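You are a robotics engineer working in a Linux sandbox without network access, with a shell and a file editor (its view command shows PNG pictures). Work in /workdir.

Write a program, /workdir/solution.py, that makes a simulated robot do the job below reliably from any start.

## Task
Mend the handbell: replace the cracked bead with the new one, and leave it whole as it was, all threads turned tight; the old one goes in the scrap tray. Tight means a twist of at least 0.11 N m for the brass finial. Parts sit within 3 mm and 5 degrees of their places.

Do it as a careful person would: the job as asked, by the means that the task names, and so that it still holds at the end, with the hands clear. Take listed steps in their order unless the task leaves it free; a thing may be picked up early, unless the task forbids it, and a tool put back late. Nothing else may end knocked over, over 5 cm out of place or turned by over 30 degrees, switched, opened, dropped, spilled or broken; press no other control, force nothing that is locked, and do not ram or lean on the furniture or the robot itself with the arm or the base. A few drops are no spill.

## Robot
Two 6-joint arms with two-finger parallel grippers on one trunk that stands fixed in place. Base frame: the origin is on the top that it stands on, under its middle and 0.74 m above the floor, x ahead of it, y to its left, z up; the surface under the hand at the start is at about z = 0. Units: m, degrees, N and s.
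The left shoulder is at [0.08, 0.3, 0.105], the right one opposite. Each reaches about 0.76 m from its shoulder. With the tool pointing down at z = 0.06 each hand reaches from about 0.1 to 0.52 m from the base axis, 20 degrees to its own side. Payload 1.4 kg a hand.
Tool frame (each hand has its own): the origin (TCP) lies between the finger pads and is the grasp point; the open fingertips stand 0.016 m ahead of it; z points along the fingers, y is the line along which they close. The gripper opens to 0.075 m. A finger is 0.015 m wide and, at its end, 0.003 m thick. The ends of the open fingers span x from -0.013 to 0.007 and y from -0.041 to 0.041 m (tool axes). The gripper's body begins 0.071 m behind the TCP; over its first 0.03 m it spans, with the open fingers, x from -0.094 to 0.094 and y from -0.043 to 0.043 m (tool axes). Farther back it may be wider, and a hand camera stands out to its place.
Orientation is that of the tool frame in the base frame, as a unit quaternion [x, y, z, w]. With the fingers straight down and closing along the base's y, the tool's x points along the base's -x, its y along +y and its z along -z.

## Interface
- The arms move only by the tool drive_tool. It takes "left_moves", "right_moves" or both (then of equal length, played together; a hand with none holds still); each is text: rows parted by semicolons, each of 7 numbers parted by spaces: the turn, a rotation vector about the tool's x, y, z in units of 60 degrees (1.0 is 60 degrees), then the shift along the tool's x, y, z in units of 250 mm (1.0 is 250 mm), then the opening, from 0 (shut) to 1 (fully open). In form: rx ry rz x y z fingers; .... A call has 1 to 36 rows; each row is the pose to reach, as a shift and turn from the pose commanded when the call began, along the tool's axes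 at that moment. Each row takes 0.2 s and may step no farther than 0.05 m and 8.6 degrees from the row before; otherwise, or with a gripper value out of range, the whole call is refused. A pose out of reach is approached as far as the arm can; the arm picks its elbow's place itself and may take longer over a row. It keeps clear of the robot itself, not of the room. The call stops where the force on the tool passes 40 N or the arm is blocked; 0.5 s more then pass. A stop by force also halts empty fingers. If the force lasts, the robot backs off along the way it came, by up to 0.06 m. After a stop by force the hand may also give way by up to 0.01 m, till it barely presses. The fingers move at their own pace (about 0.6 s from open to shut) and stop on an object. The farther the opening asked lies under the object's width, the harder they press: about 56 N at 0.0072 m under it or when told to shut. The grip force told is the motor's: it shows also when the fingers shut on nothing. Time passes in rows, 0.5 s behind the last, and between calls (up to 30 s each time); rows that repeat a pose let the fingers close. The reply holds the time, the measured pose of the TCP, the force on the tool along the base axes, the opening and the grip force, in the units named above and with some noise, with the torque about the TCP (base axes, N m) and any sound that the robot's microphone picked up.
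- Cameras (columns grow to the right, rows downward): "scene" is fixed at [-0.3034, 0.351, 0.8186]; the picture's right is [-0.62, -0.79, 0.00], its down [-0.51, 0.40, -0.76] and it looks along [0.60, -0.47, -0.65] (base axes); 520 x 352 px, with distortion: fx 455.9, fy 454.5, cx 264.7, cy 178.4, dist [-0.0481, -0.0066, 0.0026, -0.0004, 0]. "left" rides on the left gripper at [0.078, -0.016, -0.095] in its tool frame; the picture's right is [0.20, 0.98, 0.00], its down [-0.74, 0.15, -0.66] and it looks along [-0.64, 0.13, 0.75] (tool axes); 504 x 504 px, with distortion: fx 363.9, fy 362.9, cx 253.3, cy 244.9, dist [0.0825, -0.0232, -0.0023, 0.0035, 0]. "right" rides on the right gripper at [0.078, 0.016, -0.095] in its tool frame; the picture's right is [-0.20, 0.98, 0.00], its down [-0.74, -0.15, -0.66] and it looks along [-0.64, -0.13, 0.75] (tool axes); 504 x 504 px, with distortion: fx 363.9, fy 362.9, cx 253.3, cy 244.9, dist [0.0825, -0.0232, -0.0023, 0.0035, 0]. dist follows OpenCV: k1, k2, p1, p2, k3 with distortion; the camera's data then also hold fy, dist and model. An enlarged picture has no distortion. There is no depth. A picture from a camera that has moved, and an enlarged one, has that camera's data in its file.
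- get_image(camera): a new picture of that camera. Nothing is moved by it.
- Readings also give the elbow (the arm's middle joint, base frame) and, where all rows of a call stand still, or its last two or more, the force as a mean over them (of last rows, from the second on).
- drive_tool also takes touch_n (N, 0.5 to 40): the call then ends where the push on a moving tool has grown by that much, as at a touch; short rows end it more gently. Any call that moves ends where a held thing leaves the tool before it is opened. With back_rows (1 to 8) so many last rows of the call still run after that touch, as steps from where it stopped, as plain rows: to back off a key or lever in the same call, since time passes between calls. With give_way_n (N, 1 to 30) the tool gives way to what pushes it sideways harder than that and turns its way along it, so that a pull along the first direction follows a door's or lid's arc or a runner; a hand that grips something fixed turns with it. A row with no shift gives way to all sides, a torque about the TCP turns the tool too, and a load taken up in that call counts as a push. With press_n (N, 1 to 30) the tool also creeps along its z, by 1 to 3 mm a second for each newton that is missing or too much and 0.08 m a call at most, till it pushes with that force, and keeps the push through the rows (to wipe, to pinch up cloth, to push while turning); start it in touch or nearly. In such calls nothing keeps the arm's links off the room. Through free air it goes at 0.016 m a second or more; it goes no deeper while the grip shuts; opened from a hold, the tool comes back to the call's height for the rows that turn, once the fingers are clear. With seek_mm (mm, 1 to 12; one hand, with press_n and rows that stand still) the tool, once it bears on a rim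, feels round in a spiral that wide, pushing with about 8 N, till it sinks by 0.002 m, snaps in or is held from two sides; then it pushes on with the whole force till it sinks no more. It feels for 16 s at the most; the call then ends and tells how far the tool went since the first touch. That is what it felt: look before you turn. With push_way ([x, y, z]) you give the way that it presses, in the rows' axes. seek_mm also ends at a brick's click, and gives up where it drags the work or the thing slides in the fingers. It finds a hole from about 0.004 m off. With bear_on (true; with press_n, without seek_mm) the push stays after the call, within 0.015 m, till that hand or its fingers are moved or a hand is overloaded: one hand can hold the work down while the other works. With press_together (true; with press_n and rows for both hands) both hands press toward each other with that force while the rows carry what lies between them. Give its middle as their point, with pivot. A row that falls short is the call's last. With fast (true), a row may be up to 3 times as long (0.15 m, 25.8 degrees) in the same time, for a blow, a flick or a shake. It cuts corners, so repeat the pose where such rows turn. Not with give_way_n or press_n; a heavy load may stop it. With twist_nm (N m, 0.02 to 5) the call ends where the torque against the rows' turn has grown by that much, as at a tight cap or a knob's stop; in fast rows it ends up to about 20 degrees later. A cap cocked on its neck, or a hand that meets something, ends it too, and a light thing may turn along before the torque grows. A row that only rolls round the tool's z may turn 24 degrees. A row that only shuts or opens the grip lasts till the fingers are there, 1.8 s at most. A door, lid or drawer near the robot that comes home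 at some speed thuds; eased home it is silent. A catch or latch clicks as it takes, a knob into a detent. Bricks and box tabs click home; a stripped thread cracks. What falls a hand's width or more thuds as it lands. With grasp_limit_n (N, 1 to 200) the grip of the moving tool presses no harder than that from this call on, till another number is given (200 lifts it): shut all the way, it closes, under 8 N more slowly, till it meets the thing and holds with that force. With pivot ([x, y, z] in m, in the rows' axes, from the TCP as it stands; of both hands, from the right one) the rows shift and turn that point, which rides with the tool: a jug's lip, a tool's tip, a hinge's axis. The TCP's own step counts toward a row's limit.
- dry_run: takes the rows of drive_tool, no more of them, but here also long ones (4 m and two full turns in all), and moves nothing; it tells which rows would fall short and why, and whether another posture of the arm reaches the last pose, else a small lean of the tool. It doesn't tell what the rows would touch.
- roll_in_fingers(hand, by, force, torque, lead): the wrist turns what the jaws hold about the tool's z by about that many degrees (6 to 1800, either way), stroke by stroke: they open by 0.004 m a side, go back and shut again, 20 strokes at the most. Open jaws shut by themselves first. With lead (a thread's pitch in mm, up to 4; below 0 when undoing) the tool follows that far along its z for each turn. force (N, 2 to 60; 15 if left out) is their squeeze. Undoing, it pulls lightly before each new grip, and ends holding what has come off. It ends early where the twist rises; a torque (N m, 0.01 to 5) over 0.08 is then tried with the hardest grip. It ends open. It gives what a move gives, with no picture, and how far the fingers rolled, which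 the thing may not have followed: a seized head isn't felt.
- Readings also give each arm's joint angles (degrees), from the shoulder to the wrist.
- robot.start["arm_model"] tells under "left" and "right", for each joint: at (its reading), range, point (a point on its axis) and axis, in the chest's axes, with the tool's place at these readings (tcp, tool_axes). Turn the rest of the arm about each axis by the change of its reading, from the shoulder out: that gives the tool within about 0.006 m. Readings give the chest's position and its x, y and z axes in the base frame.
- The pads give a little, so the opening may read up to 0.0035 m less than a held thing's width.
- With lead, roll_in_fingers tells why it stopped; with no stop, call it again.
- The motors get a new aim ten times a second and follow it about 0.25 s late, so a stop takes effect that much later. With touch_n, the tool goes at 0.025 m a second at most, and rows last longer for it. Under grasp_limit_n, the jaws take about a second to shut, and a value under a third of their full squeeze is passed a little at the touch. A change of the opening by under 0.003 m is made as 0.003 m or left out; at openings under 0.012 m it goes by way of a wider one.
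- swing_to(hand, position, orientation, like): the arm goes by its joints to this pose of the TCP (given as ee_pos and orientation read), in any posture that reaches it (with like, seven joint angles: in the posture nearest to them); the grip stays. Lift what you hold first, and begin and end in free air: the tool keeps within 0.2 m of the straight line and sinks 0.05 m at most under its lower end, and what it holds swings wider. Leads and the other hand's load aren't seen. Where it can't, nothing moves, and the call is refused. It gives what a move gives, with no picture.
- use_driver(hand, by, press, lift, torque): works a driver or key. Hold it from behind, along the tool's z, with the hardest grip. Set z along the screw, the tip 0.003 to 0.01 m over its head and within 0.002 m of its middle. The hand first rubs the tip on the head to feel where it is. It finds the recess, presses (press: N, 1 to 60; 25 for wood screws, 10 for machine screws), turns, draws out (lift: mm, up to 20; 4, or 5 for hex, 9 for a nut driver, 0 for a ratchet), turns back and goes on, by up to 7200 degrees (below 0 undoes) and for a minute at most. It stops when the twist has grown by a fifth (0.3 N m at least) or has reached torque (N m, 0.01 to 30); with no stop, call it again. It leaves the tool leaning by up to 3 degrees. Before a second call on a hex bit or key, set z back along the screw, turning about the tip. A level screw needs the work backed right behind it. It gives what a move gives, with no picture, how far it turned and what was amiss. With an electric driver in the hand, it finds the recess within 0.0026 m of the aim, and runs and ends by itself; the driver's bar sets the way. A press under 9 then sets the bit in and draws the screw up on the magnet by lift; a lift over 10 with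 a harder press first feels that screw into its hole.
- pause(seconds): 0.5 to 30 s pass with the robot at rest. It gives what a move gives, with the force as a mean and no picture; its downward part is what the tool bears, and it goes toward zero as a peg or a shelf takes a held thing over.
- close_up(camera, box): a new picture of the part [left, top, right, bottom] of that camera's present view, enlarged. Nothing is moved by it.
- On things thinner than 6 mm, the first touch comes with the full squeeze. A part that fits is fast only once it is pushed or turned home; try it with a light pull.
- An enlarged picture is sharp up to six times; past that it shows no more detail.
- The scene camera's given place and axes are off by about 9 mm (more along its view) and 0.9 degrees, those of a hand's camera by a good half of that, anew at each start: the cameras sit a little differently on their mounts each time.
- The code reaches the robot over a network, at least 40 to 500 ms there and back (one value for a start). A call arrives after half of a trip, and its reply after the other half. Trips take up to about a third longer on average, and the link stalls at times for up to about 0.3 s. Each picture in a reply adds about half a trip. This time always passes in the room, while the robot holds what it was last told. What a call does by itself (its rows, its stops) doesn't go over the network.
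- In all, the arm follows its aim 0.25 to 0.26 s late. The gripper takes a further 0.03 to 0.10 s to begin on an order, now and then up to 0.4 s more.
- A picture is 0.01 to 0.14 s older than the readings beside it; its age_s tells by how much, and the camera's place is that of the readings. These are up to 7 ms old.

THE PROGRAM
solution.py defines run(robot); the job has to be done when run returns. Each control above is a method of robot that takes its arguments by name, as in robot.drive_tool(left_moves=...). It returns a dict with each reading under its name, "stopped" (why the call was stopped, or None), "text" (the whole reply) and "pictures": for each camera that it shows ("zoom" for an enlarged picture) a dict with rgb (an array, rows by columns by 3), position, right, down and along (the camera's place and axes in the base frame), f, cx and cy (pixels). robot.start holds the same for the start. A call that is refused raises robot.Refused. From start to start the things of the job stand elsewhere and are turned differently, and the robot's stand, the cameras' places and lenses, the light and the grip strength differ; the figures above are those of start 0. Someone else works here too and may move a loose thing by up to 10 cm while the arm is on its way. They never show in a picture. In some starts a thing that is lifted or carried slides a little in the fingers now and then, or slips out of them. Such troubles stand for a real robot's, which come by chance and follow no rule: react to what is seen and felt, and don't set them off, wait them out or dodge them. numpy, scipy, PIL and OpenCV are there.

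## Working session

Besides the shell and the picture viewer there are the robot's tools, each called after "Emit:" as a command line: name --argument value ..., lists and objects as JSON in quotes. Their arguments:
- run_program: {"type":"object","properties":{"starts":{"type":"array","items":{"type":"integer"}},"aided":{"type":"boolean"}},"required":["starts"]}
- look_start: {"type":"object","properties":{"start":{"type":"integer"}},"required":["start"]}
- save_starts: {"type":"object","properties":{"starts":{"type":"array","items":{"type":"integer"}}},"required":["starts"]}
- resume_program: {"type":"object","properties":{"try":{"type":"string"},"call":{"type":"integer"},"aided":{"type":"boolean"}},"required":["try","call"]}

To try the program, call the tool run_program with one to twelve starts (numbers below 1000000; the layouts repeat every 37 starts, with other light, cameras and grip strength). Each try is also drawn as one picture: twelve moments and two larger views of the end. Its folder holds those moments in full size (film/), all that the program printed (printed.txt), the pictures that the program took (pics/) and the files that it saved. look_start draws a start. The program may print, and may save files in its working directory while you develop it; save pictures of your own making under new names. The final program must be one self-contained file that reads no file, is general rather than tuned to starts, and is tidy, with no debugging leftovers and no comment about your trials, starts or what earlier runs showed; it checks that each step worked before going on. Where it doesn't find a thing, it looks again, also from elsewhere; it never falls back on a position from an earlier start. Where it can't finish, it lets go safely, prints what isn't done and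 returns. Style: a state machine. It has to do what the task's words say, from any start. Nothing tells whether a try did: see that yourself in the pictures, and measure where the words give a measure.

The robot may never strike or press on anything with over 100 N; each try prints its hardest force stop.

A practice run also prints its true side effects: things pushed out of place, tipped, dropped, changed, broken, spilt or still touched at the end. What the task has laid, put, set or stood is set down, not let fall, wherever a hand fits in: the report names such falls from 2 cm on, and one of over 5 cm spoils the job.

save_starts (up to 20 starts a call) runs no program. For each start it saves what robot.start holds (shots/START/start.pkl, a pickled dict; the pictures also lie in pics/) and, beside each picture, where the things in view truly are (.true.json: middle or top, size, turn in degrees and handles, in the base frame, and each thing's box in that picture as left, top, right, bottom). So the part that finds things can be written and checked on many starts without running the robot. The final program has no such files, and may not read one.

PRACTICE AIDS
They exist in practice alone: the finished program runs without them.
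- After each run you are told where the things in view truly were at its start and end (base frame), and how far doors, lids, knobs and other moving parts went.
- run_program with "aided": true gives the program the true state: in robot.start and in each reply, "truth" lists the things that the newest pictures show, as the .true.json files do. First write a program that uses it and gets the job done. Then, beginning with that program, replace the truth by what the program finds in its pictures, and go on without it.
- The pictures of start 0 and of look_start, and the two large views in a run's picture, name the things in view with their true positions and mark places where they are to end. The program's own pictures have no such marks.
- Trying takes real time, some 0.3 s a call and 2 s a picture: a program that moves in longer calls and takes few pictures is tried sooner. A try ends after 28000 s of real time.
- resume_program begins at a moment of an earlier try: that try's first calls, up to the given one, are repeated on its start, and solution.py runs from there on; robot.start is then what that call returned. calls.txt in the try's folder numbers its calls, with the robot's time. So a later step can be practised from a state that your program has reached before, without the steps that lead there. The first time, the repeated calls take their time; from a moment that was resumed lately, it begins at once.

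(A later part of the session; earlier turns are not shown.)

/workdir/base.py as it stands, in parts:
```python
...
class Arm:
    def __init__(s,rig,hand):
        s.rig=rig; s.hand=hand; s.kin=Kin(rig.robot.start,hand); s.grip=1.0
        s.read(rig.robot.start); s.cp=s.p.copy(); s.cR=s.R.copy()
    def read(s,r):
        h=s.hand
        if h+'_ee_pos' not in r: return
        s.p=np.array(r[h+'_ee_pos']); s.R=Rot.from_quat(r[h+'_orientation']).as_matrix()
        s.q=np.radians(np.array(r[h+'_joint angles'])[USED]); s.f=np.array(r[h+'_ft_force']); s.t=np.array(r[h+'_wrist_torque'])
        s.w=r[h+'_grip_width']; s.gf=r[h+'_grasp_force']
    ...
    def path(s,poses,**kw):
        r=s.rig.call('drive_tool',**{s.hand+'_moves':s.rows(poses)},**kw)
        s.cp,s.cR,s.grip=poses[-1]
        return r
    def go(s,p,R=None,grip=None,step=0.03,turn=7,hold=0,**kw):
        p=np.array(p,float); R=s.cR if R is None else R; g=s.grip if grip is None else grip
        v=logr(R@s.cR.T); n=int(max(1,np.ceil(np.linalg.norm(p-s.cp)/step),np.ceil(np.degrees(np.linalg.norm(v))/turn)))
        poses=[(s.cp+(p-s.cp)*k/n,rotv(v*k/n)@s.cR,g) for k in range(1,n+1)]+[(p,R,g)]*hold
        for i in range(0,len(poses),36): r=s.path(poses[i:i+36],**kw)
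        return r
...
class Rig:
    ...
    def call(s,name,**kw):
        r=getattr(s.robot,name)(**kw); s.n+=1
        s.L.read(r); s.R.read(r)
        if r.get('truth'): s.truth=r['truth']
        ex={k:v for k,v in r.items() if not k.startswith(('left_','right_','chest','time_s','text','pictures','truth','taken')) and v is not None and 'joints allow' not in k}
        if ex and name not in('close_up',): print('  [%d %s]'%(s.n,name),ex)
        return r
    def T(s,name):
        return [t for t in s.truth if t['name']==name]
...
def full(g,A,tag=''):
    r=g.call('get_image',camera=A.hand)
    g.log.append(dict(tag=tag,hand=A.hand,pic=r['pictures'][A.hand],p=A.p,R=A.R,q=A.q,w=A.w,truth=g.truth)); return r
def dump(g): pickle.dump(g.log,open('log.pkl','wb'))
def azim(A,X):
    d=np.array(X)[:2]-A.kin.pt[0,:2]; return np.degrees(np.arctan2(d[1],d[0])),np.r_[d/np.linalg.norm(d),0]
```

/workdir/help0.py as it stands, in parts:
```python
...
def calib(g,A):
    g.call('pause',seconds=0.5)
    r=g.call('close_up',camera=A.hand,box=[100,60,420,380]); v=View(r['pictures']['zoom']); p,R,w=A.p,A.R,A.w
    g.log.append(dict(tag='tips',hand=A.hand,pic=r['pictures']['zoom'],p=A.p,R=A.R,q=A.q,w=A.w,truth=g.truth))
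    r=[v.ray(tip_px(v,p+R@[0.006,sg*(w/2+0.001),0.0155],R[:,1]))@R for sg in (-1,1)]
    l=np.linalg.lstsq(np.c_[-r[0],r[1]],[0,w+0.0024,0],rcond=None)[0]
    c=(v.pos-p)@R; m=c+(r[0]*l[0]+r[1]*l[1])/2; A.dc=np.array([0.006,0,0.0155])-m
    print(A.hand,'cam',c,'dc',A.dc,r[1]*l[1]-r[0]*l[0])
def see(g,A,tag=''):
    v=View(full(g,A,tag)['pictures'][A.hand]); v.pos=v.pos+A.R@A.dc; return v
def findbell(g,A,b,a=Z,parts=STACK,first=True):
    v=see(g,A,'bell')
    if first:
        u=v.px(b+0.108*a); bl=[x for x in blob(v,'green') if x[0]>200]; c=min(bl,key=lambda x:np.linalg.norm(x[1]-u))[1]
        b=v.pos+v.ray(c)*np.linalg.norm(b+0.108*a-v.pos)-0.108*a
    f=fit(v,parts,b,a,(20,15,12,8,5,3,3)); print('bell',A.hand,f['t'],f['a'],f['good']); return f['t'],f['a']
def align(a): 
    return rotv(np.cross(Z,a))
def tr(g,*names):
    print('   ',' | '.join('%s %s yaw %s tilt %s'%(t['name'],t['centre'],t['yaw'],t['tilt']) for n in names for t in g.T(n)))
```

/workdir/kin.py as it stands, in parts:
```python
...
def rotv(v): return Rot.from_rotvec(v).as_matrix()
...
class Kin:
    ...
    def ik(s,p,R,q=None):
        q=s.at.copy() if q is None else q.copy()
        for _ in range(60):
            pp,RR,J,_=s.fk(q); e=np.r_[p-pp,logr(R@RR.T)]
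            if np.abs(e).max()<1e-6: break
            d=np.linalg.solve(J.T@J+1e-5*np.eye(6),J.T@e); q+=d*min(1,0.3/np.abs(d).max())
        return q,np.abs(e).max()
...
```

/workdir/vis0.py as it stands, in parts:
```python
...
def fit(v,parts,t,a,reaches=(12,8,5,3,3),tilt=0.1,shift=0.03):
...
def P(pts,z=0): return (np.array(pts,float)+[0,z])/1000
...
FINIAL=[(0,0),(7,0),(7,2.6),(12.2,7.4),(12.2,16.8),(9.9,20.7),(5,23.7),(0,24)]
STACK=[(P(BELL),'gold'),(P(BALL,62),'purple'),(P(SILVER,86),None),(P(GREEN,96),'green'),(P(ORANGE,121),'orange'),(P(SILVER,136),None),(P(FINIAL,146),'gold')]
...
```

```bash
cd /workdir; cat t4.py; cat > t6.py <<'E'
from kin import *
import pickle
np.set_printoptions(precision=2,suppress=True,linewidth=200)
D=pickle.load(open('v/D.pkl','rb'))
for key in sorted(set((d['s'],d['hand']) for d in D)):
    E=[d for d in D if (d['s'],d['hand'])==key]; k=Kin(E[0]['st'],key[1])
    Q=np.array([k.ik(d['p'],d['R'],d['q'])[0] for d in E]); C=np.array([k.ik(d['cp'],d['cR'],d['q'])[0] for d in E])
    lag=np.degrees(C-Q)[1:]; s=np.sign(np.diff(C,axis=0))
    co=[np.linalg.lstsq(np.c_[np.ones(len(s)),s[:,j]],lag[:,j],rcond=None)[0] for j in range(6)]; co=np.array(co)
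    print(key,'mean',co[:,0],'fric',co[:,1],'res',(lag-co[:,0]-co[:,1]*s).std(0), 'q-ik',np.degrees(Q-np.array([d['q'] for d in E])).mean(0))
E
python t6.py; cat shots/1/pics/000_right.json | head -60; ls shots/1 shots/1/pics
```

```text
from kin import *
exec(open('vis0.py').read())
import pickle
D=[]
for s in (1,3,34,11,29):
    L=pickle.load(open(f'runs/011_start{s}/log.pkl','rb')); st=L[-1]['start']
    b=np.array([t for t in L[0]['truth'] if t['name']=='brass bell'][0]['centre'])*[1,1,0]
    for l in L[:-1]:
        if l['tag']!='bell': continue
        v=View(l['pic']); g=b+0.108*Z; u=v.px(g); bl=[x for x in blob(v,'green') if x[0]>200]
        if not bl: continue
        c=min(bl,key=lambda x:np.linalg.norm(x[1]-u))[1]
        t=v.pos+v.ray(c)*np.linalg.norm(g-v.pos)-0.108*Z
        f=fit(v,STACK,t,Z,(20,15,12,8,5,3,3))
        if f is None or f['good']<150: print('bad',s,f and f['good']); continue
        D.append(dict(s=s,b=b,st=st,pos=v.pos,Rc=v.R,tb=f['t'],a=f['a'],cov=f['cov'],**{k:l[k] for k in ('hand','p','R','q','cp','cR','f','t')}))
pickle.dump(D,open('v/D.pkl','wb')); print(len(D))
(1, 'left') mean [ 0.02  0.21 -0.36  0.29  0.03 -0.02] fric [-0.    0.07  0.02  0.36  0.42  0.52] res [0.12 0.16 0.25 0.47 0.16 0.19] q-ik [-0.03 -0.03  0.03 -0.02 -0.03 -0.02]
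(3, 'left') mean [-0.02  0.16 -0.32  0.32 -0.04  0.01] fric [0.1  0.17 0.16 0.49 0.63 0.56] res [0.11 0.13 0.2  0.42 0.15 0.15] q-ik [ 0.01 -0.02  0.04 -0.01 -0.02  0.  ]
(3, 'right') mean [ 0.09  0.24 -0.25  0.31  0.04  0.07] fric [0.02 0.07 0.12 0.23 0.43 0.54] res [0.13 0.13 0.16 0.43 0.15 0.13] q-ik [ 0.02 -0.    0.03 -0.04 -0.01  0.02]
(11, 'left') mean [-0.04  0.13 -0.23  0.14 -0.06  0.06] fric [0.05 0.13 0.01 0.3  0.42 0.41] res [0.16 0.19 0.15 0.25 0.17 0.14] q-ik [ 0.01  0.01 -0.07  0.05  0.   -0.  ]
(11, 'right') mean [-0.16 -0.02 -0.13  0.38 -0.17 -0.29] fric [-0.    0.05  0.18  0.29  0.42  0.49] res [0.25 0.29 0.31 0.38 0.21 0.32] q-ik [ 0.   -0.   -0.04  0.02  0.01  0.03]
(29, 'left') mean [ 0.11  0.14 -0.01  0.09  0.09  0.04] fric [0.04 0.05 0.11 0.2  0.49 0.55] res [0.1  0.19 0.23 0.38 0.17 0.15] q-ik [-0.    0.02 -0.03  0.01 -0.    0.  ]
(34, 'left') mean [ 0.03 -0.08 -0.01  0.04 -0.05  0.01] fric [-0.02  0.18  0.04  0.42  0.31  0.47] res [0.06 0.12 0.26 0.35 0.09 0.14] q-ik [ 0.    0.08 -0.14  0.09 -0.01  0.  ]
(34, 'right') mean [ 0.04  0.1  -0.15  0.04 -0.05  0.08] fric [-0.09  0.11  0.16  0.5   0.42  0.35] res [0.19 0.19 0.21 0.32 0.2  0.31] q-ik [-0.08  0.02 -0.04  0.04 -0.04 -0.1 ]
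{"position": [0.3202, -0.279, 0.2243], "right": [0.2113, 0.9774, 0.0112], "down": [0.7347, -0.1664, 0.6578], "along": [0.6447, -0.1307, -0.7532], "f": 363.9, "cx": 253.3, "cy": 244.9, "fy": 362.9, "dist": [0.0825, -0.0232, -0.0023, 0.0035, 0], "model": "radial", "age_s": 0.043}shots/1:
pics
start.pkl

shots/1/pics:
000_left.json
000_left.png
000_left.true.json
000_right.json
000_right.png
000_right.true.json
000_scene.json
000_scene.png
000_scene.true.json
```

```bash
cd /workdir; ls runs/009_start1/pics runs/014_start1/pics; cat mont.py; python mont.py v/m.png 2 1 $(ls runs/009_start1/pics/*right.png | tail -4 | head -2)
```

```text
runs/009_start1/pics:
000_left.json
000_left.png
000_right.json
000_right.png
000_scene.json
000_scene.png
003_zoom.json
003_zoom.png
007_right.json
007_right.png
014_right.json
014_right.png
019_right.json
019_right.png
024_right.json
024_right.png
027_right.json
027_right.png

runs/014_start1/pics:
127_right.json
127_right.png
import sys,cv2,numpy as np
def mont(ims,cols,out=None,labels=None):
    h=max(i.shape[0] for i in ims); w=max(i.shape[1] for i in ims)
    rows=(len(ims)+cols-1)//cols
    M=np.zeros((rows*h,cols*w,3),np.uint8)
    for k,i in enumerate(ims):
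        i=i.copy()
        if labels: cv2.putText(i,str(labels[k]),(4,16),cv2.FONT_HERSHEY_SIMPLEX,0.55,(0,255,255),2)
        M[k//cols*h:k//cols*h+i.shape[0],k%cols*w:k%cols*w+i.shape[1]]=i
    if out: cv2.imwrite(out,M)
    return M
if __name__=='__main__':
    out=sys.argv[1]; cols=int(sys.argv[2]); sc=float(sys.argv[3])
    fs=sys.argv[4:]
    mont([cv2.resize(cv2.imread(f),None,fx=sc,fy=sc,interpolation=cv2.INTER_AREA) for f in fs],cols,out,[f.split('/')[-1][:-4] for f in fs])
```

View /workdir/v/m.png

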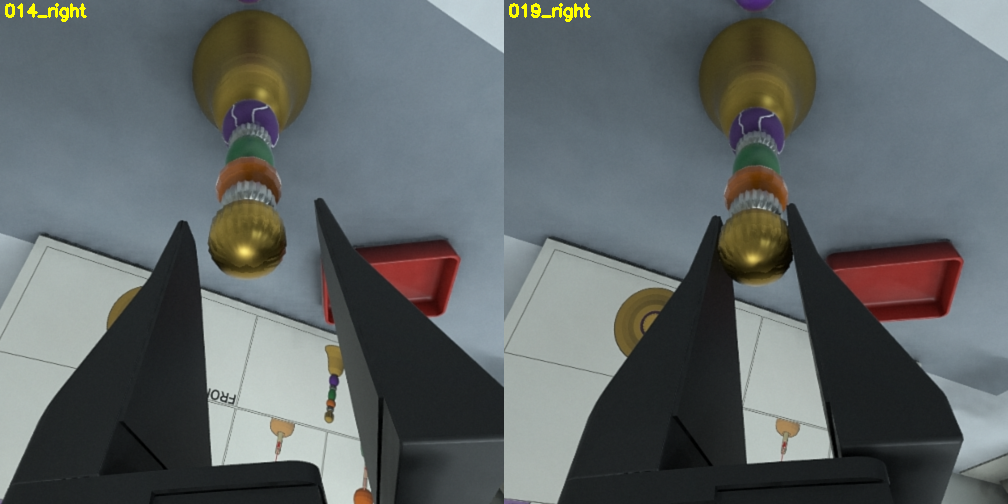

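```bash
mkdir -p /workdir/src; cd /workdir; cat > src/a_geom.py <<'E'
"""Mends the handbell: takes the handle apart, swaps the cracked bead and builds it up again.

Lengths are in metres and angles in radians unless a name or a comment says otherwise.
"""
import cv2
import numpy as np
from scipy.spatial.transform import Rotation

UP = np.array([0.0, 0.0, 1.0])
MM = 0.001
DEG = np.pi / 180


# ---------------------------------------------------------------- geometry

def norm(v):
    return float(np.linalg.norm(v))


def unit(v):
    return np.asarray(v, float) / np.linalg.norm(v, axis=-1, keepdims=True)


def flat(v):
    return np.array([v[0], v[1], 0.0])


def heading(angle):
    return np.array([np.cos(angle), np.sin(angle), 0.0])


def bearing(v):
    return float(np.arctan2(v[1], v[0]))


def turn(v):
    """The rotation matrix of a rotation vector."""
    return cv2.Rodrigues(np.array(v, float))[0]


def turn_vector(R):
    return Rotation.from_matrix(R).as_rotvec()


def attitude(azimuth, pitch):
    """Tool axes that point down, lean outward by pitch and close across the azimuth."""
    return turn(azimuth * UP) @ turn([0, -pitch, 0]) @ np.diag([-1.0, 1.0, -1.0])


def across(axis):
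    """Two unit vectors square to the axis, as columns."""
    u = unit(np.cross([0, 1, 0] if abs(axis[1]) < 0.8 else [0, 0, -1], axis))
    return np.array([u, np.cross(axis, u)]).T


class Chain:
    """The nominal kinematics of one arm."""

    JOINTS = [0, 1, 3, 4, 5, 6]
    MASSES = [1.2, 0.9, 0.45, 0.4, 0.7]

    def __init__(self, start, hand):
        model, chest = start["arm_model"][hand], np.array(start["chest position"])
        self.home = np.radians(model["at"])[self.JOINTS]
        self.limits = np.radians(model["range"])[self.JOINTS]
        self.points = np.array(model["point"])[self.JOINTS] + chest
        self.axes = unit(np.array(model["axis"])[self.JOINTS])
        self.tcp = np.array(model["tcp"]) + chest
        self.tool = Rotation.from_matrix(np.array(model["tool_axes"]).T).as_matrix()
        self.base = flat(self.points[0])

    def forward(self, q):
        """The tool's place and axes, and a point and the axis of each joint."""
        R, shift, points, axes = np.eye(3), np.zeros(3), [], []
        for point, axis, angle in zip(self.points, self.axes, q - self.home):
            points.append(R @ point + shift)
            axes.append(R @ axis)
            R = R @ turn(axis * angle)
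            shift = points[-1] - R @ point
        return R @ self.tcp + shift, R @ self.tool, np.array(points), np.array(axes)

    def inverse(self, p, R, q):
        """The joint angles near q for a pose, and whether they meet it."""
        for _ in range(25):
            at, tool, points, axes = self.forward(q)
            error = np.r_[p - at, turn_vector(R @ tool.T)]
            if np.abs(error).max() < 1e-5:
                return q, True
            J = np.vstack([np.cross(axes, at - points).T, axes.T])
            step = np.linalg.solve(J.T @ J + 1e-5 * np.eye(6), J.T @ error)
            q = q + step * min(1.0, 0.5 / np.abs(step).max())
        return q, False

    def weight_torques(self, q):
        """Roughly what gravity loads each joint with, in N m."""
        p, R, points, axes = self.forward(q)
        centres = np.vstack([(points[1:4] + points[2:5]) / 2, points[5], p + R @ [-0.04, 0, -0.09]])
        masses = np.triu(np.ones((6, 5)), -1) * self.MASSES
        moments = masses @ centres - masses.sum(1)[:, None] * points
        return (np.cross(moments, -9.81 * UP) * axes).sum(1)
E
cat > t7.py <<'E'
exec(open('src/a_geom.py').read())
import pickle,time
from scipy.optimize import least_squares
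np.set_printoptions(precision=2,suppress=True,linewidth=200)
D=pickle.load(open('v/D.pkl','rb'))
for key in sorted(set((d['s'],d['hand']) for d in D)):
    E=[d for d in D if (d['s'],d['hand'])==key]; k=Chain(E[0]['st'],key[1]); prev=None
    for d in E:
        d['qq']=k.inverse(d['p'],d['R'],d['q'])[0]; d['g']=k.weight_torques(d['qq']); d['dir']=np.sign(d['q']-prev)*(np.abs(d['q']-prev)>0.02) if prev is not None else np.zeros(6); prev=d['q']
    def res(x,raw=False):
        out=[]
        for d in E:
            dq=x[:6]+x[12:18]*d['g']+x[18:24]*d['dir']
            p1,R1,_,_=k.forward(d['qq']+dq); p0,R0=d['p'],d['R']
            c=R0.T@(d['pos']-p0)
            m=turn(x[9:12]); tl=c+m@(R0.T@(d['tb']+0.1*d['a']-d['pos']))*(1+x[24])+x[6:9]; al=m@(R0.T@d['a'])
            out.append(np.r_[(p1+R1@tl-d['b']-0.1*UP-[*x[25:27],0])*1000,np.degrees((R1@al)[:2])])
        out=np.array(out)
        if raw: return out
        return np.r_[(out/[0.5,0.5,0.5,0.3,0.3]).ravel(),x[:6]/0.05,x[6:9]/0.008,x[9:12]/0.01,x[12:18]/0.02,x[18:24]/0.005,x[24]/0.01,x[25:27]/0.0004]
    r=least_squares(res,np.zeros(27),loss='soft_l1',x_scale=0.01,max_nfev=40); x=r.x; sd=np.sqrt(np.diag(np.linalg.inv(r.jac.T@r.jac)))
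    print(key,len(E),np.sqrt((res(x,1)**2).mean(0)),'dq',np.degrees(x[:6]),'dc',x[6:9]*1000,np.degrees(x[9:12]),'\n    sag',np.degrees(x[13:18]),'bl',np.degrees(x[18:24]),'scale %.3f'%x[24])
print(np.degrees(sd[:6]),sd[6:9]*1000,np.degrees(sd[13:24]),np.array([d['g'] for d in E]).mean(0),np.array([d['g'] for d in E]).std(0))
E
python t7.py; grep -h cam runs/011_start{1,3,11,29,34}/printed.txt
```

```text
(1, 'left') 14 [0.63 0.77 0.67 0.2  0.53] dq [-0.29  1.11 -2.35  1.8   1.65  0.92] dc [10.38 -1.55  2.63] [-0.59 -0.92 -0.03] 
    sag [-0.05  0.3   0.09 -0.01  0.  ] bl [-0.02 -0.03  0.1   0.11 -0.   -0.1 ] scale -0.014
(3, 'left') 14 [0.62 0.25 0.29 0.24 0.35] dq [ 1.29 -1.07  1.17 -2.48 -0.09 -2.81] dc [1.37 1.82 3.44] [-0.28 -0.56  0.06] 
    sag [ 0.06 -0.13  0.54  0.74 -0.  ] bl [-0.11 -0.02  0.   -0.08 -0.11 -0.05] scale -0.014
(3, 'right') 26 [0.89 0.85 0.78 0.65 0.52] dq [-0.59  1.08 -3.04  3.17  0.21  2.25] dc [ 0.62  3.48 11.86] [ 1.34 -1.5   0.08] 
    sag [-0.07  0.28 -0.1   0.32  0.  ] bl [-0.21 -0.05  0.01  0.02 -0.08 -0.17] scale -0.009
(11, 'left') 14 [0.66 0.55 0.41 0.38 0.43] dq [-0.    0.45 -0.33  0.06  0.01 -1.41] dc [ 8.87 -0.61 -1.78] [-0.3  -1.01  0.06] 
    sag [-0.01 -0.19  1.32  0.17  0.  ] bl [-0.12  0.04 -0.01  0.01 -0.18  0.06] scale -0.013
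(11, 'right') 26 [0.51 0.6  0.22 0.25 0.24] dq [-0.86 -0.14 -1.2   1.56 -0.03  0.79] dc [14.54  1.41 -0.61] [-0.02 -0.53  0.05] 
    sag [ 0.02  0.06  0.41  1.   -0.  ] bl [-0.1  -0.02 -0.01 -0.   -0.06 -0.14] scale -0.005
(29, 'left') 14 [0.63 0.49 0.25 0.32 0.32] dq [ 0.57  1.19 -3.91  0.7   2.45 -3.44] dc [ 7.17 -4.74 17.36] [-0.74 -0.73  0.13] 
    sag [-0.04  0.31  0.85  0.15  0.  ] bl [-0.07  0.01  0.06  0.02 -0.18 -0.19] scale -0.009
(34, 'left') 14 [0.95 0.61 0.29 0.18 0.38] dq [ 1.79 -1.57  2.88 -5.03 -0.46 -4.25] dc [ 5.28 -3.14  0.29] [-0.27 -0.89  0.12] 
    sag [ 0.08 -0.31  0.3   0.62 -0.  ] bl [-0.05 -0.03  0.03  0.04  0.03  0.01] scale -0.016
(34, 'right') 26 [0.5  0.64 0.33 0.3  0.43] dq [-1.21  0.14 -1.44  2.66 -1.14 -3.71] dc [-1.93 -6.61  5.41] [-0.12 -0.46 -0.06] 
    sag [-0.01  0.13  0.49  1.28  0.  ] bl [-0.12 -0.03 -0.01 -0.01 -0.06 -0.13] scale -0.002
[0.21 0.32 1.11 0.24 0.05 0.6 ] [0.77 1.35 1.31] [0.05 0.16 0.26 0.47 1.15 0.04 0.04 0.03 0.05 0.04 0.11] [0.   2.67 5.3  0.46 0.19 0.  ] [0.   1.05 0.23 0.22 0.24 0.  ]
right cam [ 0.0788  0.0178 -0.094 ] dc [-0.0023 -0.0014  0.0073] [-0.0005  0.0774 -0.0003]
left cam [ 0.0784 -0.0159 -0.0946] dc [ 0.0044  0.0008 -0.002 ] [0.0003 0.0774 0.0002]
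right cam [ 0.0763  0.0156 -0.0936] dc [-0.0051  0.0008  0.0034] [-0.0002  0.0774 -0.0002]
left cam [ 0.0776 -0.0161 -0.095 ] dc [-0.0113  0.0012  0.009 ] [0.0045 0.077  0.0027]
right cam [ 0.0781  0.0186 -0.0936] dc [ 0.011  -0.0022 -0.0045] [-0.0001  0.0774 -0.0001]
left cam [ 0.078  -0.0162 -0.095 ] dc [-0.0003  0.0018 -0.0072] [-0.0004  0.0774 -0.0002]
right cam [ 0.0801  0.0173 -0.0934] dc [-0.007  -0.0025  0.0018] [-0.0002  0.0773 -0.0002]
left cam [ 0.0783 -0.0163 -0.095 ] dc [-0.0004  0.0002  0.0093] [0.0002 0.0773 0.0002]
right cam [ 0.0788  0.0184 -0.0938] dc [-0.0051 -0.0092  0.001 ] [0.0003 0.0774 0.0002]
left cam [ 0.0786 -0.0157 -0.0947] dc [-0.0008 -0.0023 -0.0003] [-0.0002  0.0774 -0.0001]
```

```bash
cd /workdir; cat > e8.py <<'E'
def dither(A,p,R,g=None):
    g=A.grip if g is None else g; ax=R@unit([1,1,1.])
    A.path([(p,rotv(ax*np.radians(a))@R,g) for a in (0,2.4,2.4,-1.9,-1.9,1.4,1.4,-1,-1,.6,.6,-.3,0,0)])
    e=A.p-A.cp; A.cp=A.p.copy(); A.cR=A.R.copy(); return e
def run(robot):
    import os; print(os.path.exists('/workdir/shots/1/start.pkl'),os.getcwd())
    g=Rig(robot); A=g.R; B=g.L
    b=np.array(g.T('brass bell')[0]['centre'])*[1,1,0]; az,e=azim(A,b)
    A.go([0.26,-0.28,0.16],tool(0,0),hold=2); calib(g,A)
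    A.go(b-0.06*e+0.17*Z,tool(az,12),hold=2); g.call('pause',seconds=0.5)
    t,a=findbell(g,A,b)
    PIT=10; S=55
    R=align(a)@tool(az,PIT); A.go(t+0.161*a-0.03*e,R); A.go(t+0.161*a,R,grip=0.65)
    rise=0
    for k in range(16):
        parts=STACK[:-1]+[(P(FINIAL,146+rise),'gold')]
        R=rotv(-a*np.radians(S))@align(a)@tool(az,PIT)
        A.go(t+(0.161+rise/1000)*a,R,grip=0.65); dither(A,A.cp,A.cR)
        f=fit(see(g,A,'start'),parts,t,a); t,a=f['t'],f['a']; c=t+(0.161+rise/1000)*a
        print(k,'in tool',A.R.T@(c-A.p)*1000,a,f['good'])
        A.go(c,rotv(-a*np.radians(S))@align(a)@tool(az,PIT)); print('  dither',dither(A,A.cp,A.cR)*1000)
        A.go(A.cp,grip=0,hold=4,grasp_limit_n=40); p0=A.p.copy(); w=A.w
        A.path([(A.cp,A.cR,0)]*3+[(A.cp,rotv(a*np.radians(2*S)*i/14)@A.cR,0) for i in range(1,15)],press_n=10,push_way=list(A.cR.T@-a))
        print('  turned',(A.p-p0)*1000,A.f,w,A.w); tr(g,'brass bell','brass finial')
        A.cp=A.p.copy()
        A.go(A.cp,grip=0.65,hold=3); dither(A,A.cp,A.cR)
        f=fit(see(g,A,'end'),parts,t,a); print('  end in tool',A.R.T@(f['t']+(0.161+rise/1000)*f['a']-A.p)*1000,f['a'],f['good']); tr(g,'brass bell','brass finial')
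        rise+=0.3
    dump(g)
E
cat kin.py base.py vis0.py help0.py e8.py > solution.py
```

```text
(no output)
```

Emit:
run_program --starts '[1]' --aided true

```text
start 1: the program ran to its end; ended at 448 s after 168 calls; force stops 0; side effects: none; picture: runs/016_start1/film.png
truly, at the start (base frame, m): brass bell middle [0.26, -0.14, 0.077], turned -117.0 degrees; new bead middle [0.211, -0.167, 0.012], turned -90.0 degrees; silver fluted bead middle [0.26, -0.14, 0.091], turned -117.0 degrees; green barrel bead middle [0.26, -0.14, 0.108], turned -117.0 degrees; orange faceted bead middle [0.26, -0.14, 0.128], turned -117.0 degrees; brass finial middle [0.26, -0.14, 0.158], turned -117.0 degrees; cracked bead middle [0.26, -0.14, 0.074], turned -117.0 degrees; scrap top [0.36, 0.048, 0.004], turned 126.0 degrees; teal stone middle [0.37, 0.445, 0.009], turned -90.0 degrees; pink bead stock jar middle [0.63, -0.41, 0.054], turned -81.0 degrees; scrap tray middle [0.36, 0.048, 0.012], turned 126.0 degrees; leaflet middle [0.548, -0.033, 0.133], turned -90.0 degrees; leaflet middle [0.594, 0.69, 0.133], turned -90.0 degrees
truly, at the end (base frame, m): brass bell middle [0.261, -0.142, 0.077], turned -116.0 degrees; new bead middle [0.211, -0.167, 0.012], turned -90.0 degrees; silver fluted bead middle [0.261, -0.141, 0.091], turned -116.0 degrees; green barrel bead middle [0.261, -0.141, 0.109], turned -117.0 degrees; orange faceted bead middle [0.261, -0.141, 0.129], turned -117.0 degrees; silver fluted bead middle [0.261, -0.142, 0.141], turned -118.0 degrees; brass finial middle [0.261, -0.142, 0.162], turned -172.0 degrees; cracked bead middle [0.261, -0.141, 0.074], turned -116.0 degrees; scrap top [0.36, 0.048, 0.004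], turned 126.0 degrees; teal stone middle [0.37, 0.445, 0.009], turned -90.0 degrees; white stone middle [0.305, 0.445, 0.007], turned -90.0 degrees; blue stone middle [0.37, 0.505, 0.008], turned -90.0 degrees; red stone middle [0.24, 0.445, 0.009], turned -90.0 degrees; red stone middle [0.305, 0.505, 0.009], turned -90.0 degrees; scrap tray middle [0.36, 0.048, 0.012], turned 126.0 degrees; white stone middle [0.24, 0.505, 0.007], turned -90.0 degrees
-116.0 tilt 0 | brass finial [0.261, -0.141, 0.161] yaw 2.0 tilt 0
  end in tool [-7.2134 -0.1418 -4.1817] [ 0.0339 -0.027   0.9991] 174
    brass bell [0.261, -0.141, 0.077] yaw -116.0 tilt 0 | brass finial [0.261, -0.141, 0.161] yaw 4.0 tilt 0
11 in tool [-0.8418 -0.9886  0.5106] [ 0.0318 -0.0304  0.999 ] 169
  dither [ 0.91   -1.2049  0.5127]
  turned [-0.6  2.6 -2. ] [ 1.9  2.2 15.2] 0.0229 0.0229
    brass bell [0.261, -0.141, 0.077] yaw -116.0 tilt 0 | brass finial [0.261, -0.141, 0.161] yaw 111.0 tilt 0
  end in tool [-7.7904 -0.3847 -2.9321] [ 0.0341 -0.0269  0.9991] 169
    brass bell [0.261, -0.141, 0.077] yaw -116.0 tilt 0 | brass finial [0.261, -0.141, 0.161] yaw 113.0 tilt 0
12 in tool [-1.5755 -1.4428  0.5795] [ 0.0325 -0.0308  0.999 ] 174
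  dither [-0.6655 -0.2611  0.0995]
  turned [ 0.   2.5 -2.6] [-3.5  0.6 11.4] 0.0229 0.0229
    brass bell [0.261, -0.141, 0.077] yaw -116.0 tilt 0 | brass finial [0.261, -0.142, 0.161] yaw -141.0 tilt 0
  end in tool [-9.126  -0.2116 -4.0066] [ 0.0342 -0.0268  0.9991] 183
    brass bell [0.261, -0.141, 0.077] yaw -116.0 tilt 0 | brass finial [0.261, -0.141, 0.161] yaw -139.0 tilt 0
13 in tool [-1.4766 -0.7221  0.479 ] [ 0.0314 -0.0296  0.9991] 169
  dither [ 0.4284 -1.0921 -0.7055]
  turned [ 0.1  2.3 -2.1] [ 1.7  3.2 14.3] 0.0229 0.0229
    brass bell [0.261, -0.142, 0.077] yaw -116.0 tilt 0 | brass finial [0.261, -0.142, 0.161] yaw -32.0 tilt 0
  end in tool [-8.1111  0.6823 -3.949 ] [ 0.0337 -0.0272  0.9991] 177
    brass bell [0.261, -0.142, 0.077] yaw -116.0 tilt 0 | brass finial [0.261, -0.142, 0.161] yaw -30.0 tilt 0
14 in tool [-1.195  -0.1016 -0.4029] [ 0.0304 -0.0291  0.9991] 166
  dither [ 0.548  -0.1745  1.0407]
  turned [-0.3  2.  -1.6] [-0.2  0.7 13. ] 0.0229 0.0229
    brass bell [0.261, -0.142, 0.077] yaw -116.0 tilt 0 | brass finial [0.261, -0.142, 0.162] yaw 77.0 tilt 0
  end in tool [-7.6791 -0.8297 -1.5544] [ 0.0336 -0.0259  0.9991] 176
    brass bell [0.261, -0.142, 0.077] yaw -116.0 tilt 0 | brass finial [0.261, -0.142, 0.162] yaw 79.0 tilt 0
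15 in tool [-1.0253  0.4281 -0.185 ] [ 0.0318 -0.0304  0.999 ] 170
  dither [0.6288 0.9754 0.3749]
  turned [-1.5  2.3 -1.7] [-2.  -1.6  8.3] 0.0231 0.0231
    brass bell [0.261, -0.142, 0.077] yaw -116.0 tilt 0 | brass finial [0.261, -0.142, 0.162] yaw -173.0 tilt 0
  end in tool [-7.3243 -0.1856 -1.8431] [ 0.0344 -0.0253  0.9991] 176
    brass bell [0.261, -0.142, 0.077] yaw -116.0 tilt 0 | brass finial [0.261, -0.142, 0.162] yaw -172.0 tilt 0
```

```bash
cd /workdir; cut -c1-150 runs/016_start1/printed.txt | sed 's/brass //g' | head -100
```

```text
True /workdir/runs/016_start1
right cam [ 0.0789  0.0177 -0.0939] dc [-0.0023 -0.0012  0.0073] [-0.0004  0.0774 -0.0003]
bell right [ 0.2559 -0.1311 -0.0024] [ 0.0355 -0.0236  0.9991] 291
0 in tool [-1.5143 -5.3344 -0.8362] [ 0.034  -0.0318  0.9989] 180
  dither [0.2506 0.2273 0.0645]
  turned [ 0.2  1.7 -1.6] [-4.  -0.1  8.1] 0.0231 0.0229
    bell [0.26, -0.14, 0.077] yaw -117.0 tilt 0 | finial [0.261, -0.14, 0.158] yaw -9.0 tilt 0
  end in tool [-7.1218  0.1684 -3.2498] [ 0.0341 -0.0248  0.9991] 167
    bell [0.26, -0.14, 0.077] yaw -116.0 tilt 0 | finial [0.26, -0.14, 0.158] yaw -8.0 tilt 0
1 in tool [-0.4095 -0.5485 -0.358 ] [ 0.0327 -0.0308  0.999 ] 173
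  dither [-0.0909 -0.4643  0.0049]
  turned [-0.3  1.8 -2.1] [-2.5  0.  11.6] 0.0231 0.0231
    bell [0.26, -0.14, 0.077] yaw -116.0 tilt 0 | finial [0.26, -0.14, 0.158] yaw 100.0 tilt 0
  end in tool [-8.7808 -0.8854 -2.2806] [ 0.0341 -0.0211  0.9992] 173
    bell [0.26, -0.14, 0.077] yaw -116.0 tilt 0 | finial [0.26, -0.14, 0.159] yaw 101.0 tilt 0
2 in tool [-0.7249 -1.8166 -0.4052] [ 0.0326 -0.0305  0.999 ] 175
  dither [-0.216   0.1401 -0.1606]
  turned [ 0.5  1.6 -2.2] [-1.2  0.7 13.8] 0.0228 0.0229
    bell [0.261, -0.141, 0.077] yaw -116.0 tilt 0 | finial [0.261, -0.141, 0.159] yaw -150.0 tilt 0
  end in tool [-7.2794 -0.6748 -3.678 ] [ 0.0334 -0.0253  0.9991] 179
    bell [0.261, -0.141, 0.077] yaw -116.0 tilt 0 | finial [0.261, -0.141, 0.159] yaw -149.0 tilt 0
3 in tool [-2.3095 -0.951  -0.03  ] [ 0.034  -0.0316  0.9989] 174
  dither [-0.0221 -0.0363 -0.0155]
  turned [-1.2  3.7 -1.9] [-2.9 -0.2  9. ] 0.0229 0.0229
    bell [0.261, -0.141, 0.077] yaw -116.0 tilt 0 | finial [0.261, -0.141, 0.159] yaw -41.0 tilt 0
  end in tool [-9.4694  0.1628 -3.8755] [ 0.034  -0.0251  0.9991] 181
    bell [0.261, -0.141, 0.077] yaw -116.0 tilt 0 | finial [0.261, -0.141, 0.159] yaw -40.0 tilt 0
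4 in tool [ 0.109  -0.3233  0.0168] [ 0.0324 -0.0305  0.999 ] 164
  dither [ 0.2921 -0.4201 -0.6622]
  turned [-0.6  2.5 -1.8] [ 1.1  2.  15.7] 0.0229 0.0229
    bell [0.261, -0.141, 0.077] yaw -116.0 tilt 0 | finial [0.261, -0.141, 0.159] yaw 68.0 tilt 0
  end in tool [-8.3714 -0.5619 -4.0346] [ 0.0339 -0.0243  0.9991] 179
    bell [0.261, -0.141, 0.077] yaw -116.0 tilt 0 | finial [0.261, -0.141, 0.159] yaw 70.0 tilt 0
5 in tool [-0.6939 -0.7985  0.5201] [ 0.0328 -0.03    0.999 ] 163
  dither [ 0.6978  0.0695 -0.4556]
  turned [-0.5  2.2 -1.7] [-0.1  0.  10.5] 0.0231 0.0231
    bell [0.261, -0.141, 0.077] yaw -116.0 tilt 0 | finial [0.261, -0.141, 0.159] yaw 177.0 tilt 0
  end in tool [-7.946  -0.4393 -3.0267] [ 0.0336 -0.0254  0.9991] 178
    bell [0.261, -0.141, 0.077] yaw -116.0 tilt 0 | finial [0.261, -0.141, 0.159] yaw 178.0 tilt 0
6 in tool [-1.1775 -0.8436 -0.868 ] [ 0.0334 -0.0307  0.999 ] 168
  dither [-0.1761  0.2243  1.4075]
  turned [ 0.6  1.2 -2. ] [-3.7 -0.2 10.7] 0.0229 0.0229
    bell [0.261, -0.141, 0.077] yaw -116.0 tilt 0 | finial [0.261, -0.141, 0.16] yaw -75.0 tilt 0
  end in tool [-7.8905 -0.2749 -2.6452] [ 0.0338 -0.025   0.9991] 175
    bell [0.261, -0.141, 0.077] yaw -116.0 tilt 0 | finial [0.261, -0.141, 0.16] yaw -73.0 tilt 0
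7 in tool [-0.8546  0.0344  0.0629] [ 0.0309 -0.0294  0.9991] 163
  dither [0.4694 0.4078 0.5509]
  turned [ 0.1  1.6 -1.9] [-2.  -0.6  8.8] 0.0229 0.0229
    bell [0.261, -0.141, 0.077] yaw -116.0 tilt 0 | finial [0.261, -0.141, 0.16] yaw 35.0 tilt 0
  end in tool [-7.5565 -0.2144 -2.3518] [ 0.0339 -0.0249  0.9991] 173
    bell [0.261, -0.141, 0.077] yaw -116.0 tilt 0 | finial [0.261, -0.141, 0.16] yaw 36.0 tilt 0
8 in tool [-0.6324 -1.4138 -0.096 ] [ 0.032  -0.0304  0.999 ] 170
  dither [-0.686  -1.6663  0.1544]
  turned [ 0.3  1.6 -2.2] [ 0.   0.6 14. ] 0.0229 0.0229
    bell [0.261, -0.141, 0.077] yaw -116.0 tilt 0 | finial [0.261, -0.141, 0.16] yaw 144.0 tilt 0
  end in tool [-8.4627 -0.8942 -2.9996] [ 0.0349 -0.025   0.9991] 176
    bell [0.261, -0.141, 0.077] yaw -116.0 tilt 0 | finial [0.261, -0.141, 0.16] yaw 145.0 tilt 0
9 in tool [-0.0589 -0.9054 -0.2063] [ 0.0324 -0.0303  0.999 ] 162
  dither [-0.1749  0.1819 -0.7932]
  turned [ 0.5  1.2 -1.7] [-2.   1.  12.6] 0.0228 0.0228
    bell [0.261, -0.141, 0.077] yaw -116.0 tilt 0 | finial [0.261, -0.141, 0.16] yaw -106.0 tilt 0
  end in tool [-7.603  -0.7822 -3.5725] [ 0.0339 -0.0254  0.9991] 173
    bell [0.261, -0.141, 0.077] yaw -116.0 tilt 0 | finial [0.261, -0.141, 0.16] yaw -105.0 tilt 0
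10 in tool [-1.4231 -0.8606  0.4869] [ 0.0304 -0.0296  0.9991] 166
  dither [-0.5797 -0.4706 -1.2843]
  turned [ 0.   1.3 -1.5] [ 0.7  2.2 15.1] 0.0231 0.0231
    bell [0.261, -0.141, 0.077] yaw -116.0 tilt 0 | finial [0.261, -0.141, 0.161] yaw 2.0 tilt 0
  end in tool [-7.2134 -0.1418 -4.1817] [ 0.0339 -0.027   0.9991] 174
    bell [0.261, -0.141, 0.077] yaw -116.0 tilt 0 | finial [0.261, -0.141, 0.161] yaw 4.0 tilt 0
11 in tool [-0.8418 -0.9886  0.5106] [ 0.0318 -0.0304  0.999 ] 169
  dither [ 0.91   -1.2049  0.5127]
  turned [-0.6  2.6 -2. ] [ 1.9  2.2 15.2] 0.0229 0.0229
    bell [0.261, -0.141, 0.077] yaw -116.0 tilt 0 | finial [0.261, -0.141, 0.161] yaw 111.0 tilt 0
  end in tool [-7.7904 -0.3847 -2.9321] [ 0.0341 -0.0269  0.9991] 169
    bell [0.261, -0.141, 0.077] yaw -116.0 tilt 0 | finial [0.261, -0.141, 0.161] yaw 113.0 tilt 0
12 in tool [-1.5755 -1.4428  0.5795] [ 0.0325 -0.0308  0.999 ] 174
  dither [-0.6655 -0.2611  0.0995]
  turned [ 0.   2.5 -2.6] [-3.5  0.6 11.4] 0.0229 0.0229
    bell [0.261, -0.141, 0.077] yaw -116.0 tilt 0 | finial [0.261, -0.142, 0.161] yaw -141.0 tilt 0
  end in tool [-9.126  -0.2116 -4.0066] [ 0.0342 -0.0268  0.9991] 183
    bell [0.261, -0.141, 0.077] yaw -116.0 tilt 0 | finial [0.261, -0.141, 0.161] yaw -139.0 tilt 0
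13 in tool [-1.4766 -0.7221  0.479 ] [ 0.0314 -0.0296  0.9991] 169
  dither [ 0.4284 -1.0921 -0.7055]
  turned [ 0.1  2.3 -2.1] [ 1.7  3.2 14.3] 0.0229 0.0229
    bell [0.261, -0.142, 0.077] yaw -116.0 tilt 0 | finial [0.261, -0.142, 0.161] yaw -32.0 tilt 0
  end in tool [-8.1111  0.6823 -3.949 ] [ 0.0337 -0.0272  0.9991] 177
    bell [0.261, -0.142, 0.077] yaw -116.0 tilt 0 | finial [0.261, -0.142, 0.161] yaw -30.0 tilt 0
14 in tool [-1.195  -0.1016 -0.4029] [ 0.0304 -0.0291  0.9991] 166
  dither [ 0.548  -0.1745  1.0407]
  turned [-0.3  2.  -1.6] [-0.2  0.7 13. ] 0.0229 0.0229
    bell [0.261, -0.142, 0.077] yaw -116.0 tilt 0 | finial [0.261, -0.142, 0.162] yaw 77.0 tilt 0
  end in tool [-7.6791 -0.8297 -1.5544] [ 0.0336 -0.0259  0.9991] 176
    bell [0.261, -0.142, 0.077] yaw -116.0 tilt 0 | finial [0.261, -0.142, 0.162] yaw 79.0 tilt 0
15 in tool [-1.0253  0.4281 -0.185 ] [ 0.0318 -0.0304  0.999 ] 170
  dither [0.6288 0.9754 0.3749]
  turned [-1.5  2.3 -1.7] [-2.  -1.6  8.3] 0.0231 0.0231
    bell [0.261, -0.142, 0.077] yaw -116.0 tilt 0 | finial [0.261, -0.142, 0.162] yaw -173.0 tilt 0
  end in tool [-7.3243 -0.1856 -1.8431] [ 0.0344 -0.0253  0.9991] 176
    bell [0.261, -0.142, 0.077] yaw -116.0 tilt 0 | finial [0.261, -0.142, 0.162] yaw -172.0 tilt 0
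```

```bash
cd /workdir; sed -i "s/s.kin=Kin(rig.robot.start,hand)/s.kin=Kin(rig.robot.start if 'arm_model' in rig.robot.start else pickle.load(open('\/workdir\/shots\/1\/start.pkl','rb')),hand)/" base.py; tail -4 runs/016_start1/calls.txt; cat > e9.py <<'E'
def dither(A,p,R,g=None):
    g=A.grip if g is None else g; ax=R@unit([1,1,1.])
    A.path([(p,rotv(ax*np.radians(a))@R,g) for a in (0,2.4,2.4,-1.9,-1.9,1.4,1.4,-1,-1,.6,.6,-.3,0,0)])
    e=A.p-A.cp; A.cp=A.p.copy(); A.cR=A.R.copy(); return e
def run(robot):
    g=Rig(robot); A=g.R; B=g.L; A.dc=np.array([-0.0023,-0.0012,0.0073]); A.grip=0.65
    b=np.array(g.T('brass bell')[0]['centre'])*[1,1,0]; az,e=azim(A,b)
    PIT=10; S=55; rise=4
    parts=STACK[:-1]+[(P(FINIAL,146+rise),'gold')]
    t,a=findbell(g,A,b,parts=parts)
    for k in range(18):
        parts=STACK[:-1]+[(P(FINIAL,146+rise),'gold')]
        R=rotv(-a*np.radians(S))@align(a)@tool(az,PIT)
        A.go(t+(0.161+rise/1000)*a,R,grip=0.65,hold=2)
        f=fit(see(g,A,'start'),parts,t,a); t,a=f['t'],f['a']; c=t+(0.161+rise/1000)*a
        A.go(c,rotv(-a*np.radians(S))@align(a)@tool(az,PIT)); dither(A,A.cp,A.cR)
        A.go(A.cp,grip=0,hold=4,grasp_limit_n=40); c=A.cp+0.004*A.cR[:,1]*np.sign(0)
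        A.path([(A.cp,A.cR,0)]*3+[(A.cp,rotv(a*np.radians(2*S)*i/14)@A.cR,0) for i in range(1,15)],press_n=10,push_way=list(A.cR.T@-a))
        A.cp=A.p.copy(); print(k,g.n,end=''); tr(g,'brass bell','brass finial')
        A.go(A.cp+0.006*a,hold=2); print('  up',end=''); tr(g,'brass bell','brass finial')
        if g.T('brass bell')[0]['centre'][2]<0.0785: break
        A.go(A.cp-0.005*a,hold=2)
        A.go(A.cp,grip=0.65,hold=3)
        rise+=0.25
    full(g,A); print(g.n)
    dump(g)
E
cat kin.py base.py vis0.py help0.py e9.py > solution.py
```

```text
165 441.1 s drive_tool
166 443.8 s drive_tool
167 447.5 s drive_tool
168 447.9 s get_image
```

Emit:
resume_program --try "016_start1" --call 167 --aided true

```text
start 1: the program ran to its end; ended at 468 s after 9 calls; force stops 0; side effects: bl finial is still touched; picture: runs/017_start1/film.png
truly, at the start (base frame, m): brass bell middle [0.26, -0.14, 0.077], turned -117.0 degrees; new bead middle [0.211, -0.167, 0.012], turned -90.0 degrees; silver fluted bead middle [0.26, -0.14, 0.091], turned -117.0 degrees; green barrel bead middle [0.26, -0.14, 0.108], turned -117.0 degrees; orange faceted bead middle [0.26, -0.14, 0.128], turned -117.0 degrees; brass finial middle [0.26, -0.14, 0.158], turned -117.0 degrees; cracked bead middle [0.26, -0.14, 0.074], turned -117.0 degrees; scrap top [0.36, 0.048, 0.004], turned 126.0 degrees; teal stone middle [0.37, 0.445, 0.009], turned -90.0 degrees; pink bead stock jar middle [0.63, -0.41, 0.054], turned -81.0 degrees; scrap tray middle [0.36, 0.048, 0.012], turned 126.0 degrees; leaflet middle [0.548, -0.033, 0.133], turned -90.0 degrees; leaflet middle [0.594, 0.69, 0.133], turned -90.0 degrees
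truly, at the end (base frame, m): brass bell middle [0.262, -0.144, 0.077], turned -115.0 degrees; new bead middle [0.211, -0.167, 0.012], turned -90.0 degrees; silver fluted bead middle [0.261, -0.144, 0.091], turned -115.0 degrees; green barrel bead middle [0.262, -0.144, 0.109], turned -116.0 degrees; orange faceted bead middle [0.262, -0.144, 0.129], turned -116.0 degrees; silver fluted bead middle [0.262, -0.144, 0.141], turned -117.0 degrees; brass finial middle [0.263, -0.144, 0.163], turned -62.0 degrees; cracked bead middle [0.262, -0.144, 0.074], turned -115.0 degrees; scrap top [0.36, 0.048, 0.004], turned 126.0 degrees; teal stone middle [0.37, 0.445, 0.009], turned -90.0 degrees; white stone middle [0.305, 0.445, 0.007], turned -90.0 degrees; blue stone middle [0.37, 0.505, 0.008], turned -90.0 degrees; red stone middle [0.24, 0.445, 0.009], turned -90.0 degrees; red stone middle [0.305, 0.505, 0.009], turned -90.0 degrees; scrap tray middle [0.36, 0.048, 0.012], turned 126.0 degrees; white stone middle [0.24, 0.505, 0.007], turned -90.0 degrees
bell right [ 0.2556 -0.1307 -0.0027] [ 0.0331 -0.0262  0.9991] 169
0 7    brass bell [0.261, -0.142, 0.077] yaw -115.0 tilt 0 | brass finial [0.261, -0.142, 0.162] yaw -64.0 tilt 0
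  up    brass bell [0.262, -0.143, 0.077] yaw -115.0 tilt 0 | brass finial [0.263, -0.143, 0.162] yaw -62.0 tilt 0
9
```

```bash
cd /workdir; python - <<'E'
s=open('e9.py').read()
s=s.replace("A.cp=A.p.copy(); print(k,g.n,end='')","p0=A.p.copy(); A.cp=A.p-0.005*a; print(k,g.n,end='')").replace("A.go(A.cp+0.006*a,hold=2); print('  up',end='')","A.go(A.cp+0.012*a,hold=2); print('  up',(A.p-p0)*1000,A.f,end='')").replace("A.go(A.cp-0.005*a,hold=2)","A.go(A.cp-0.007*a,hold=2)")
open('e9.py','w').write(s)
E
cat kin.py base.py vis0.py help0.py e9.py > solution.py
```

```text
(no output)
```

Emit:
resume_program --try "016_start1" --call 167 --aided true

```text
start 1: the program ran to its end; ended at 536 s after 36 calls; force stops 0; side effects: bl finial is still touched; picture: runs/018_start1/film.png
truly, at the start (base frame, m): brass bell middle [0.26, -0.14, 0.077], turned -117.0 degrees; new bead middle [0.211, -0.167, 0.012], turned -90.0 degrees; silver fluted bead middle [0.26, -0.14, 0.091], turned -117.0 degrees; green barrel bead middle [0.26, -0.14, 0.108], turned -117.0 degrees; orange faceted bead middle [0.26, -0.14, 0.128], turned -117.0 degrees; brass finial middle [0.26, -0.14, 0.158], turned -117.0 degrees; cracked bead middle [0.26, -0.14, 0.074], turned -117.0 degrees; scrap top [0.36, 0.048, 0.004], turned 126.0 degrees; teal stone middle [0.37, 0.445, 0.009], turned -90.0 degrees; pink bead stock jar middle [0.63, -0.41, 0.054], turned -81.0 degrees; scrap tray middle [0.36, 0.048, 0.012], turned 126.0 degrees; leaflet middle [0.548, -0.033, 0.133], turned -90.0 degrees; leaflet middle [0.594, 0.69, 0.133], turned -90.0 degrees
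truly, at the end (base frame, m): brass bell middle [0.259, -0.163, 0.077], turned -114.0 degrees; new bead middle [0.205, -0.168, 0.012], turned -96.0 degrees; silver fluted bead middle [0.258, -0.163, 0.091], turned -113.0 degrees; green barrel bead middle [0.258, -0.163, 0.109], turned -114.0 degrees; orange faceted bead middle [0.258, -0.163, 0.129], turned -114.0 degrees; silver fluted bead middle [0.259, -0.163, 0.141], turned -116.0 degrees; brass finial middle [0.263, -0.161, 0.17], turned -96.0 degrees; cracked bead middle [0.259, -0.164, 0.074], turned -113.0 degrees; scrap top [0.36, 0.048, 0.004], turned 126.0 degrees; teal stone middle [0.37, 0.445, 0.009], turned -90.0 degrees; white stone middle [0.305, 0.445, 0.007], turned -90.0 degrees; blue stone middle [0.37, 0.505, 0.008], turned -90.0 degrees; red stone middle [0.24, 0.445, 0.009], turned -90.0 degrees; red stone middle [0.305, 0.505, 0.009], turned -90.0 degrees; scrap tray middle [0.36, 0.048, 0.012], turned 126.0 degrees; white stone middle [0.24, 0.505, 0.007], turned -90.0 degrees
bell right [ 0.2556 -0.1307 -0.0027] [ 0.0333 -0.0259  0.9991] 175
0 7    brass bell [0.261, -0.142, 0.077] yaw -115.0 tilt 0 | brass finial [0.261, -0.142, 0.162] yaw -64.0 tilt 0
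  up [ 0.5 -2.4  6.8] [-5.1 -2.5 -6.9]    brass bell [0.261, -0.146, 0.083] yaw -115.0 tilt 1 | brass finial [0.262, -0.145, 0.168] yaw -62.0 tilt 1
1 16    brass bell [0.257, -0.151, 0.077] yaw -115.0 tilt 0 | brass finial [0.257, -0.151, 0.163] yaw 46.0 tilt 0
  up [ 0.7 -6.1  7.1] [-4.7 -1.1 -7.3]    brass bell [0.258, -0.161, 0.083] yaw -114.0 tilt 2 | brass finial [0.258, -0.158, 0.169] yaw 48.0 tilt 2
2 25    brass bell [0.255, -0.167, 0.077] yaw -114.0 tilt 1 | brass finial [0.256, -0.167, 0.163] yaw 155.0 tilt 1
  up [5.4 2.6 6.8] [-5.4 -1.5 -7.2]    brass bell [0.261, -0.163, 0.083] yaw -113.0 tilt 1 | brass finial [0.261, -0.165, 0.169] yaw 157.0 tilt 1
3 34    brass bell [0.258, -0.164, 0.077] yaw -114.0 tilt 0 | brass finial [0.258, -0.164, 0.163] yaw -99.0 tilt 0
  up [4.4 1.5 7.4] [-3.4 -1.1 -3.4]    brass bell [0.259, -0.163, 0.077] yaw -114.0 tilt 0 | brass finial [0.263, -0.161, 0.17] yaw -96.0 tilt 1
36
```

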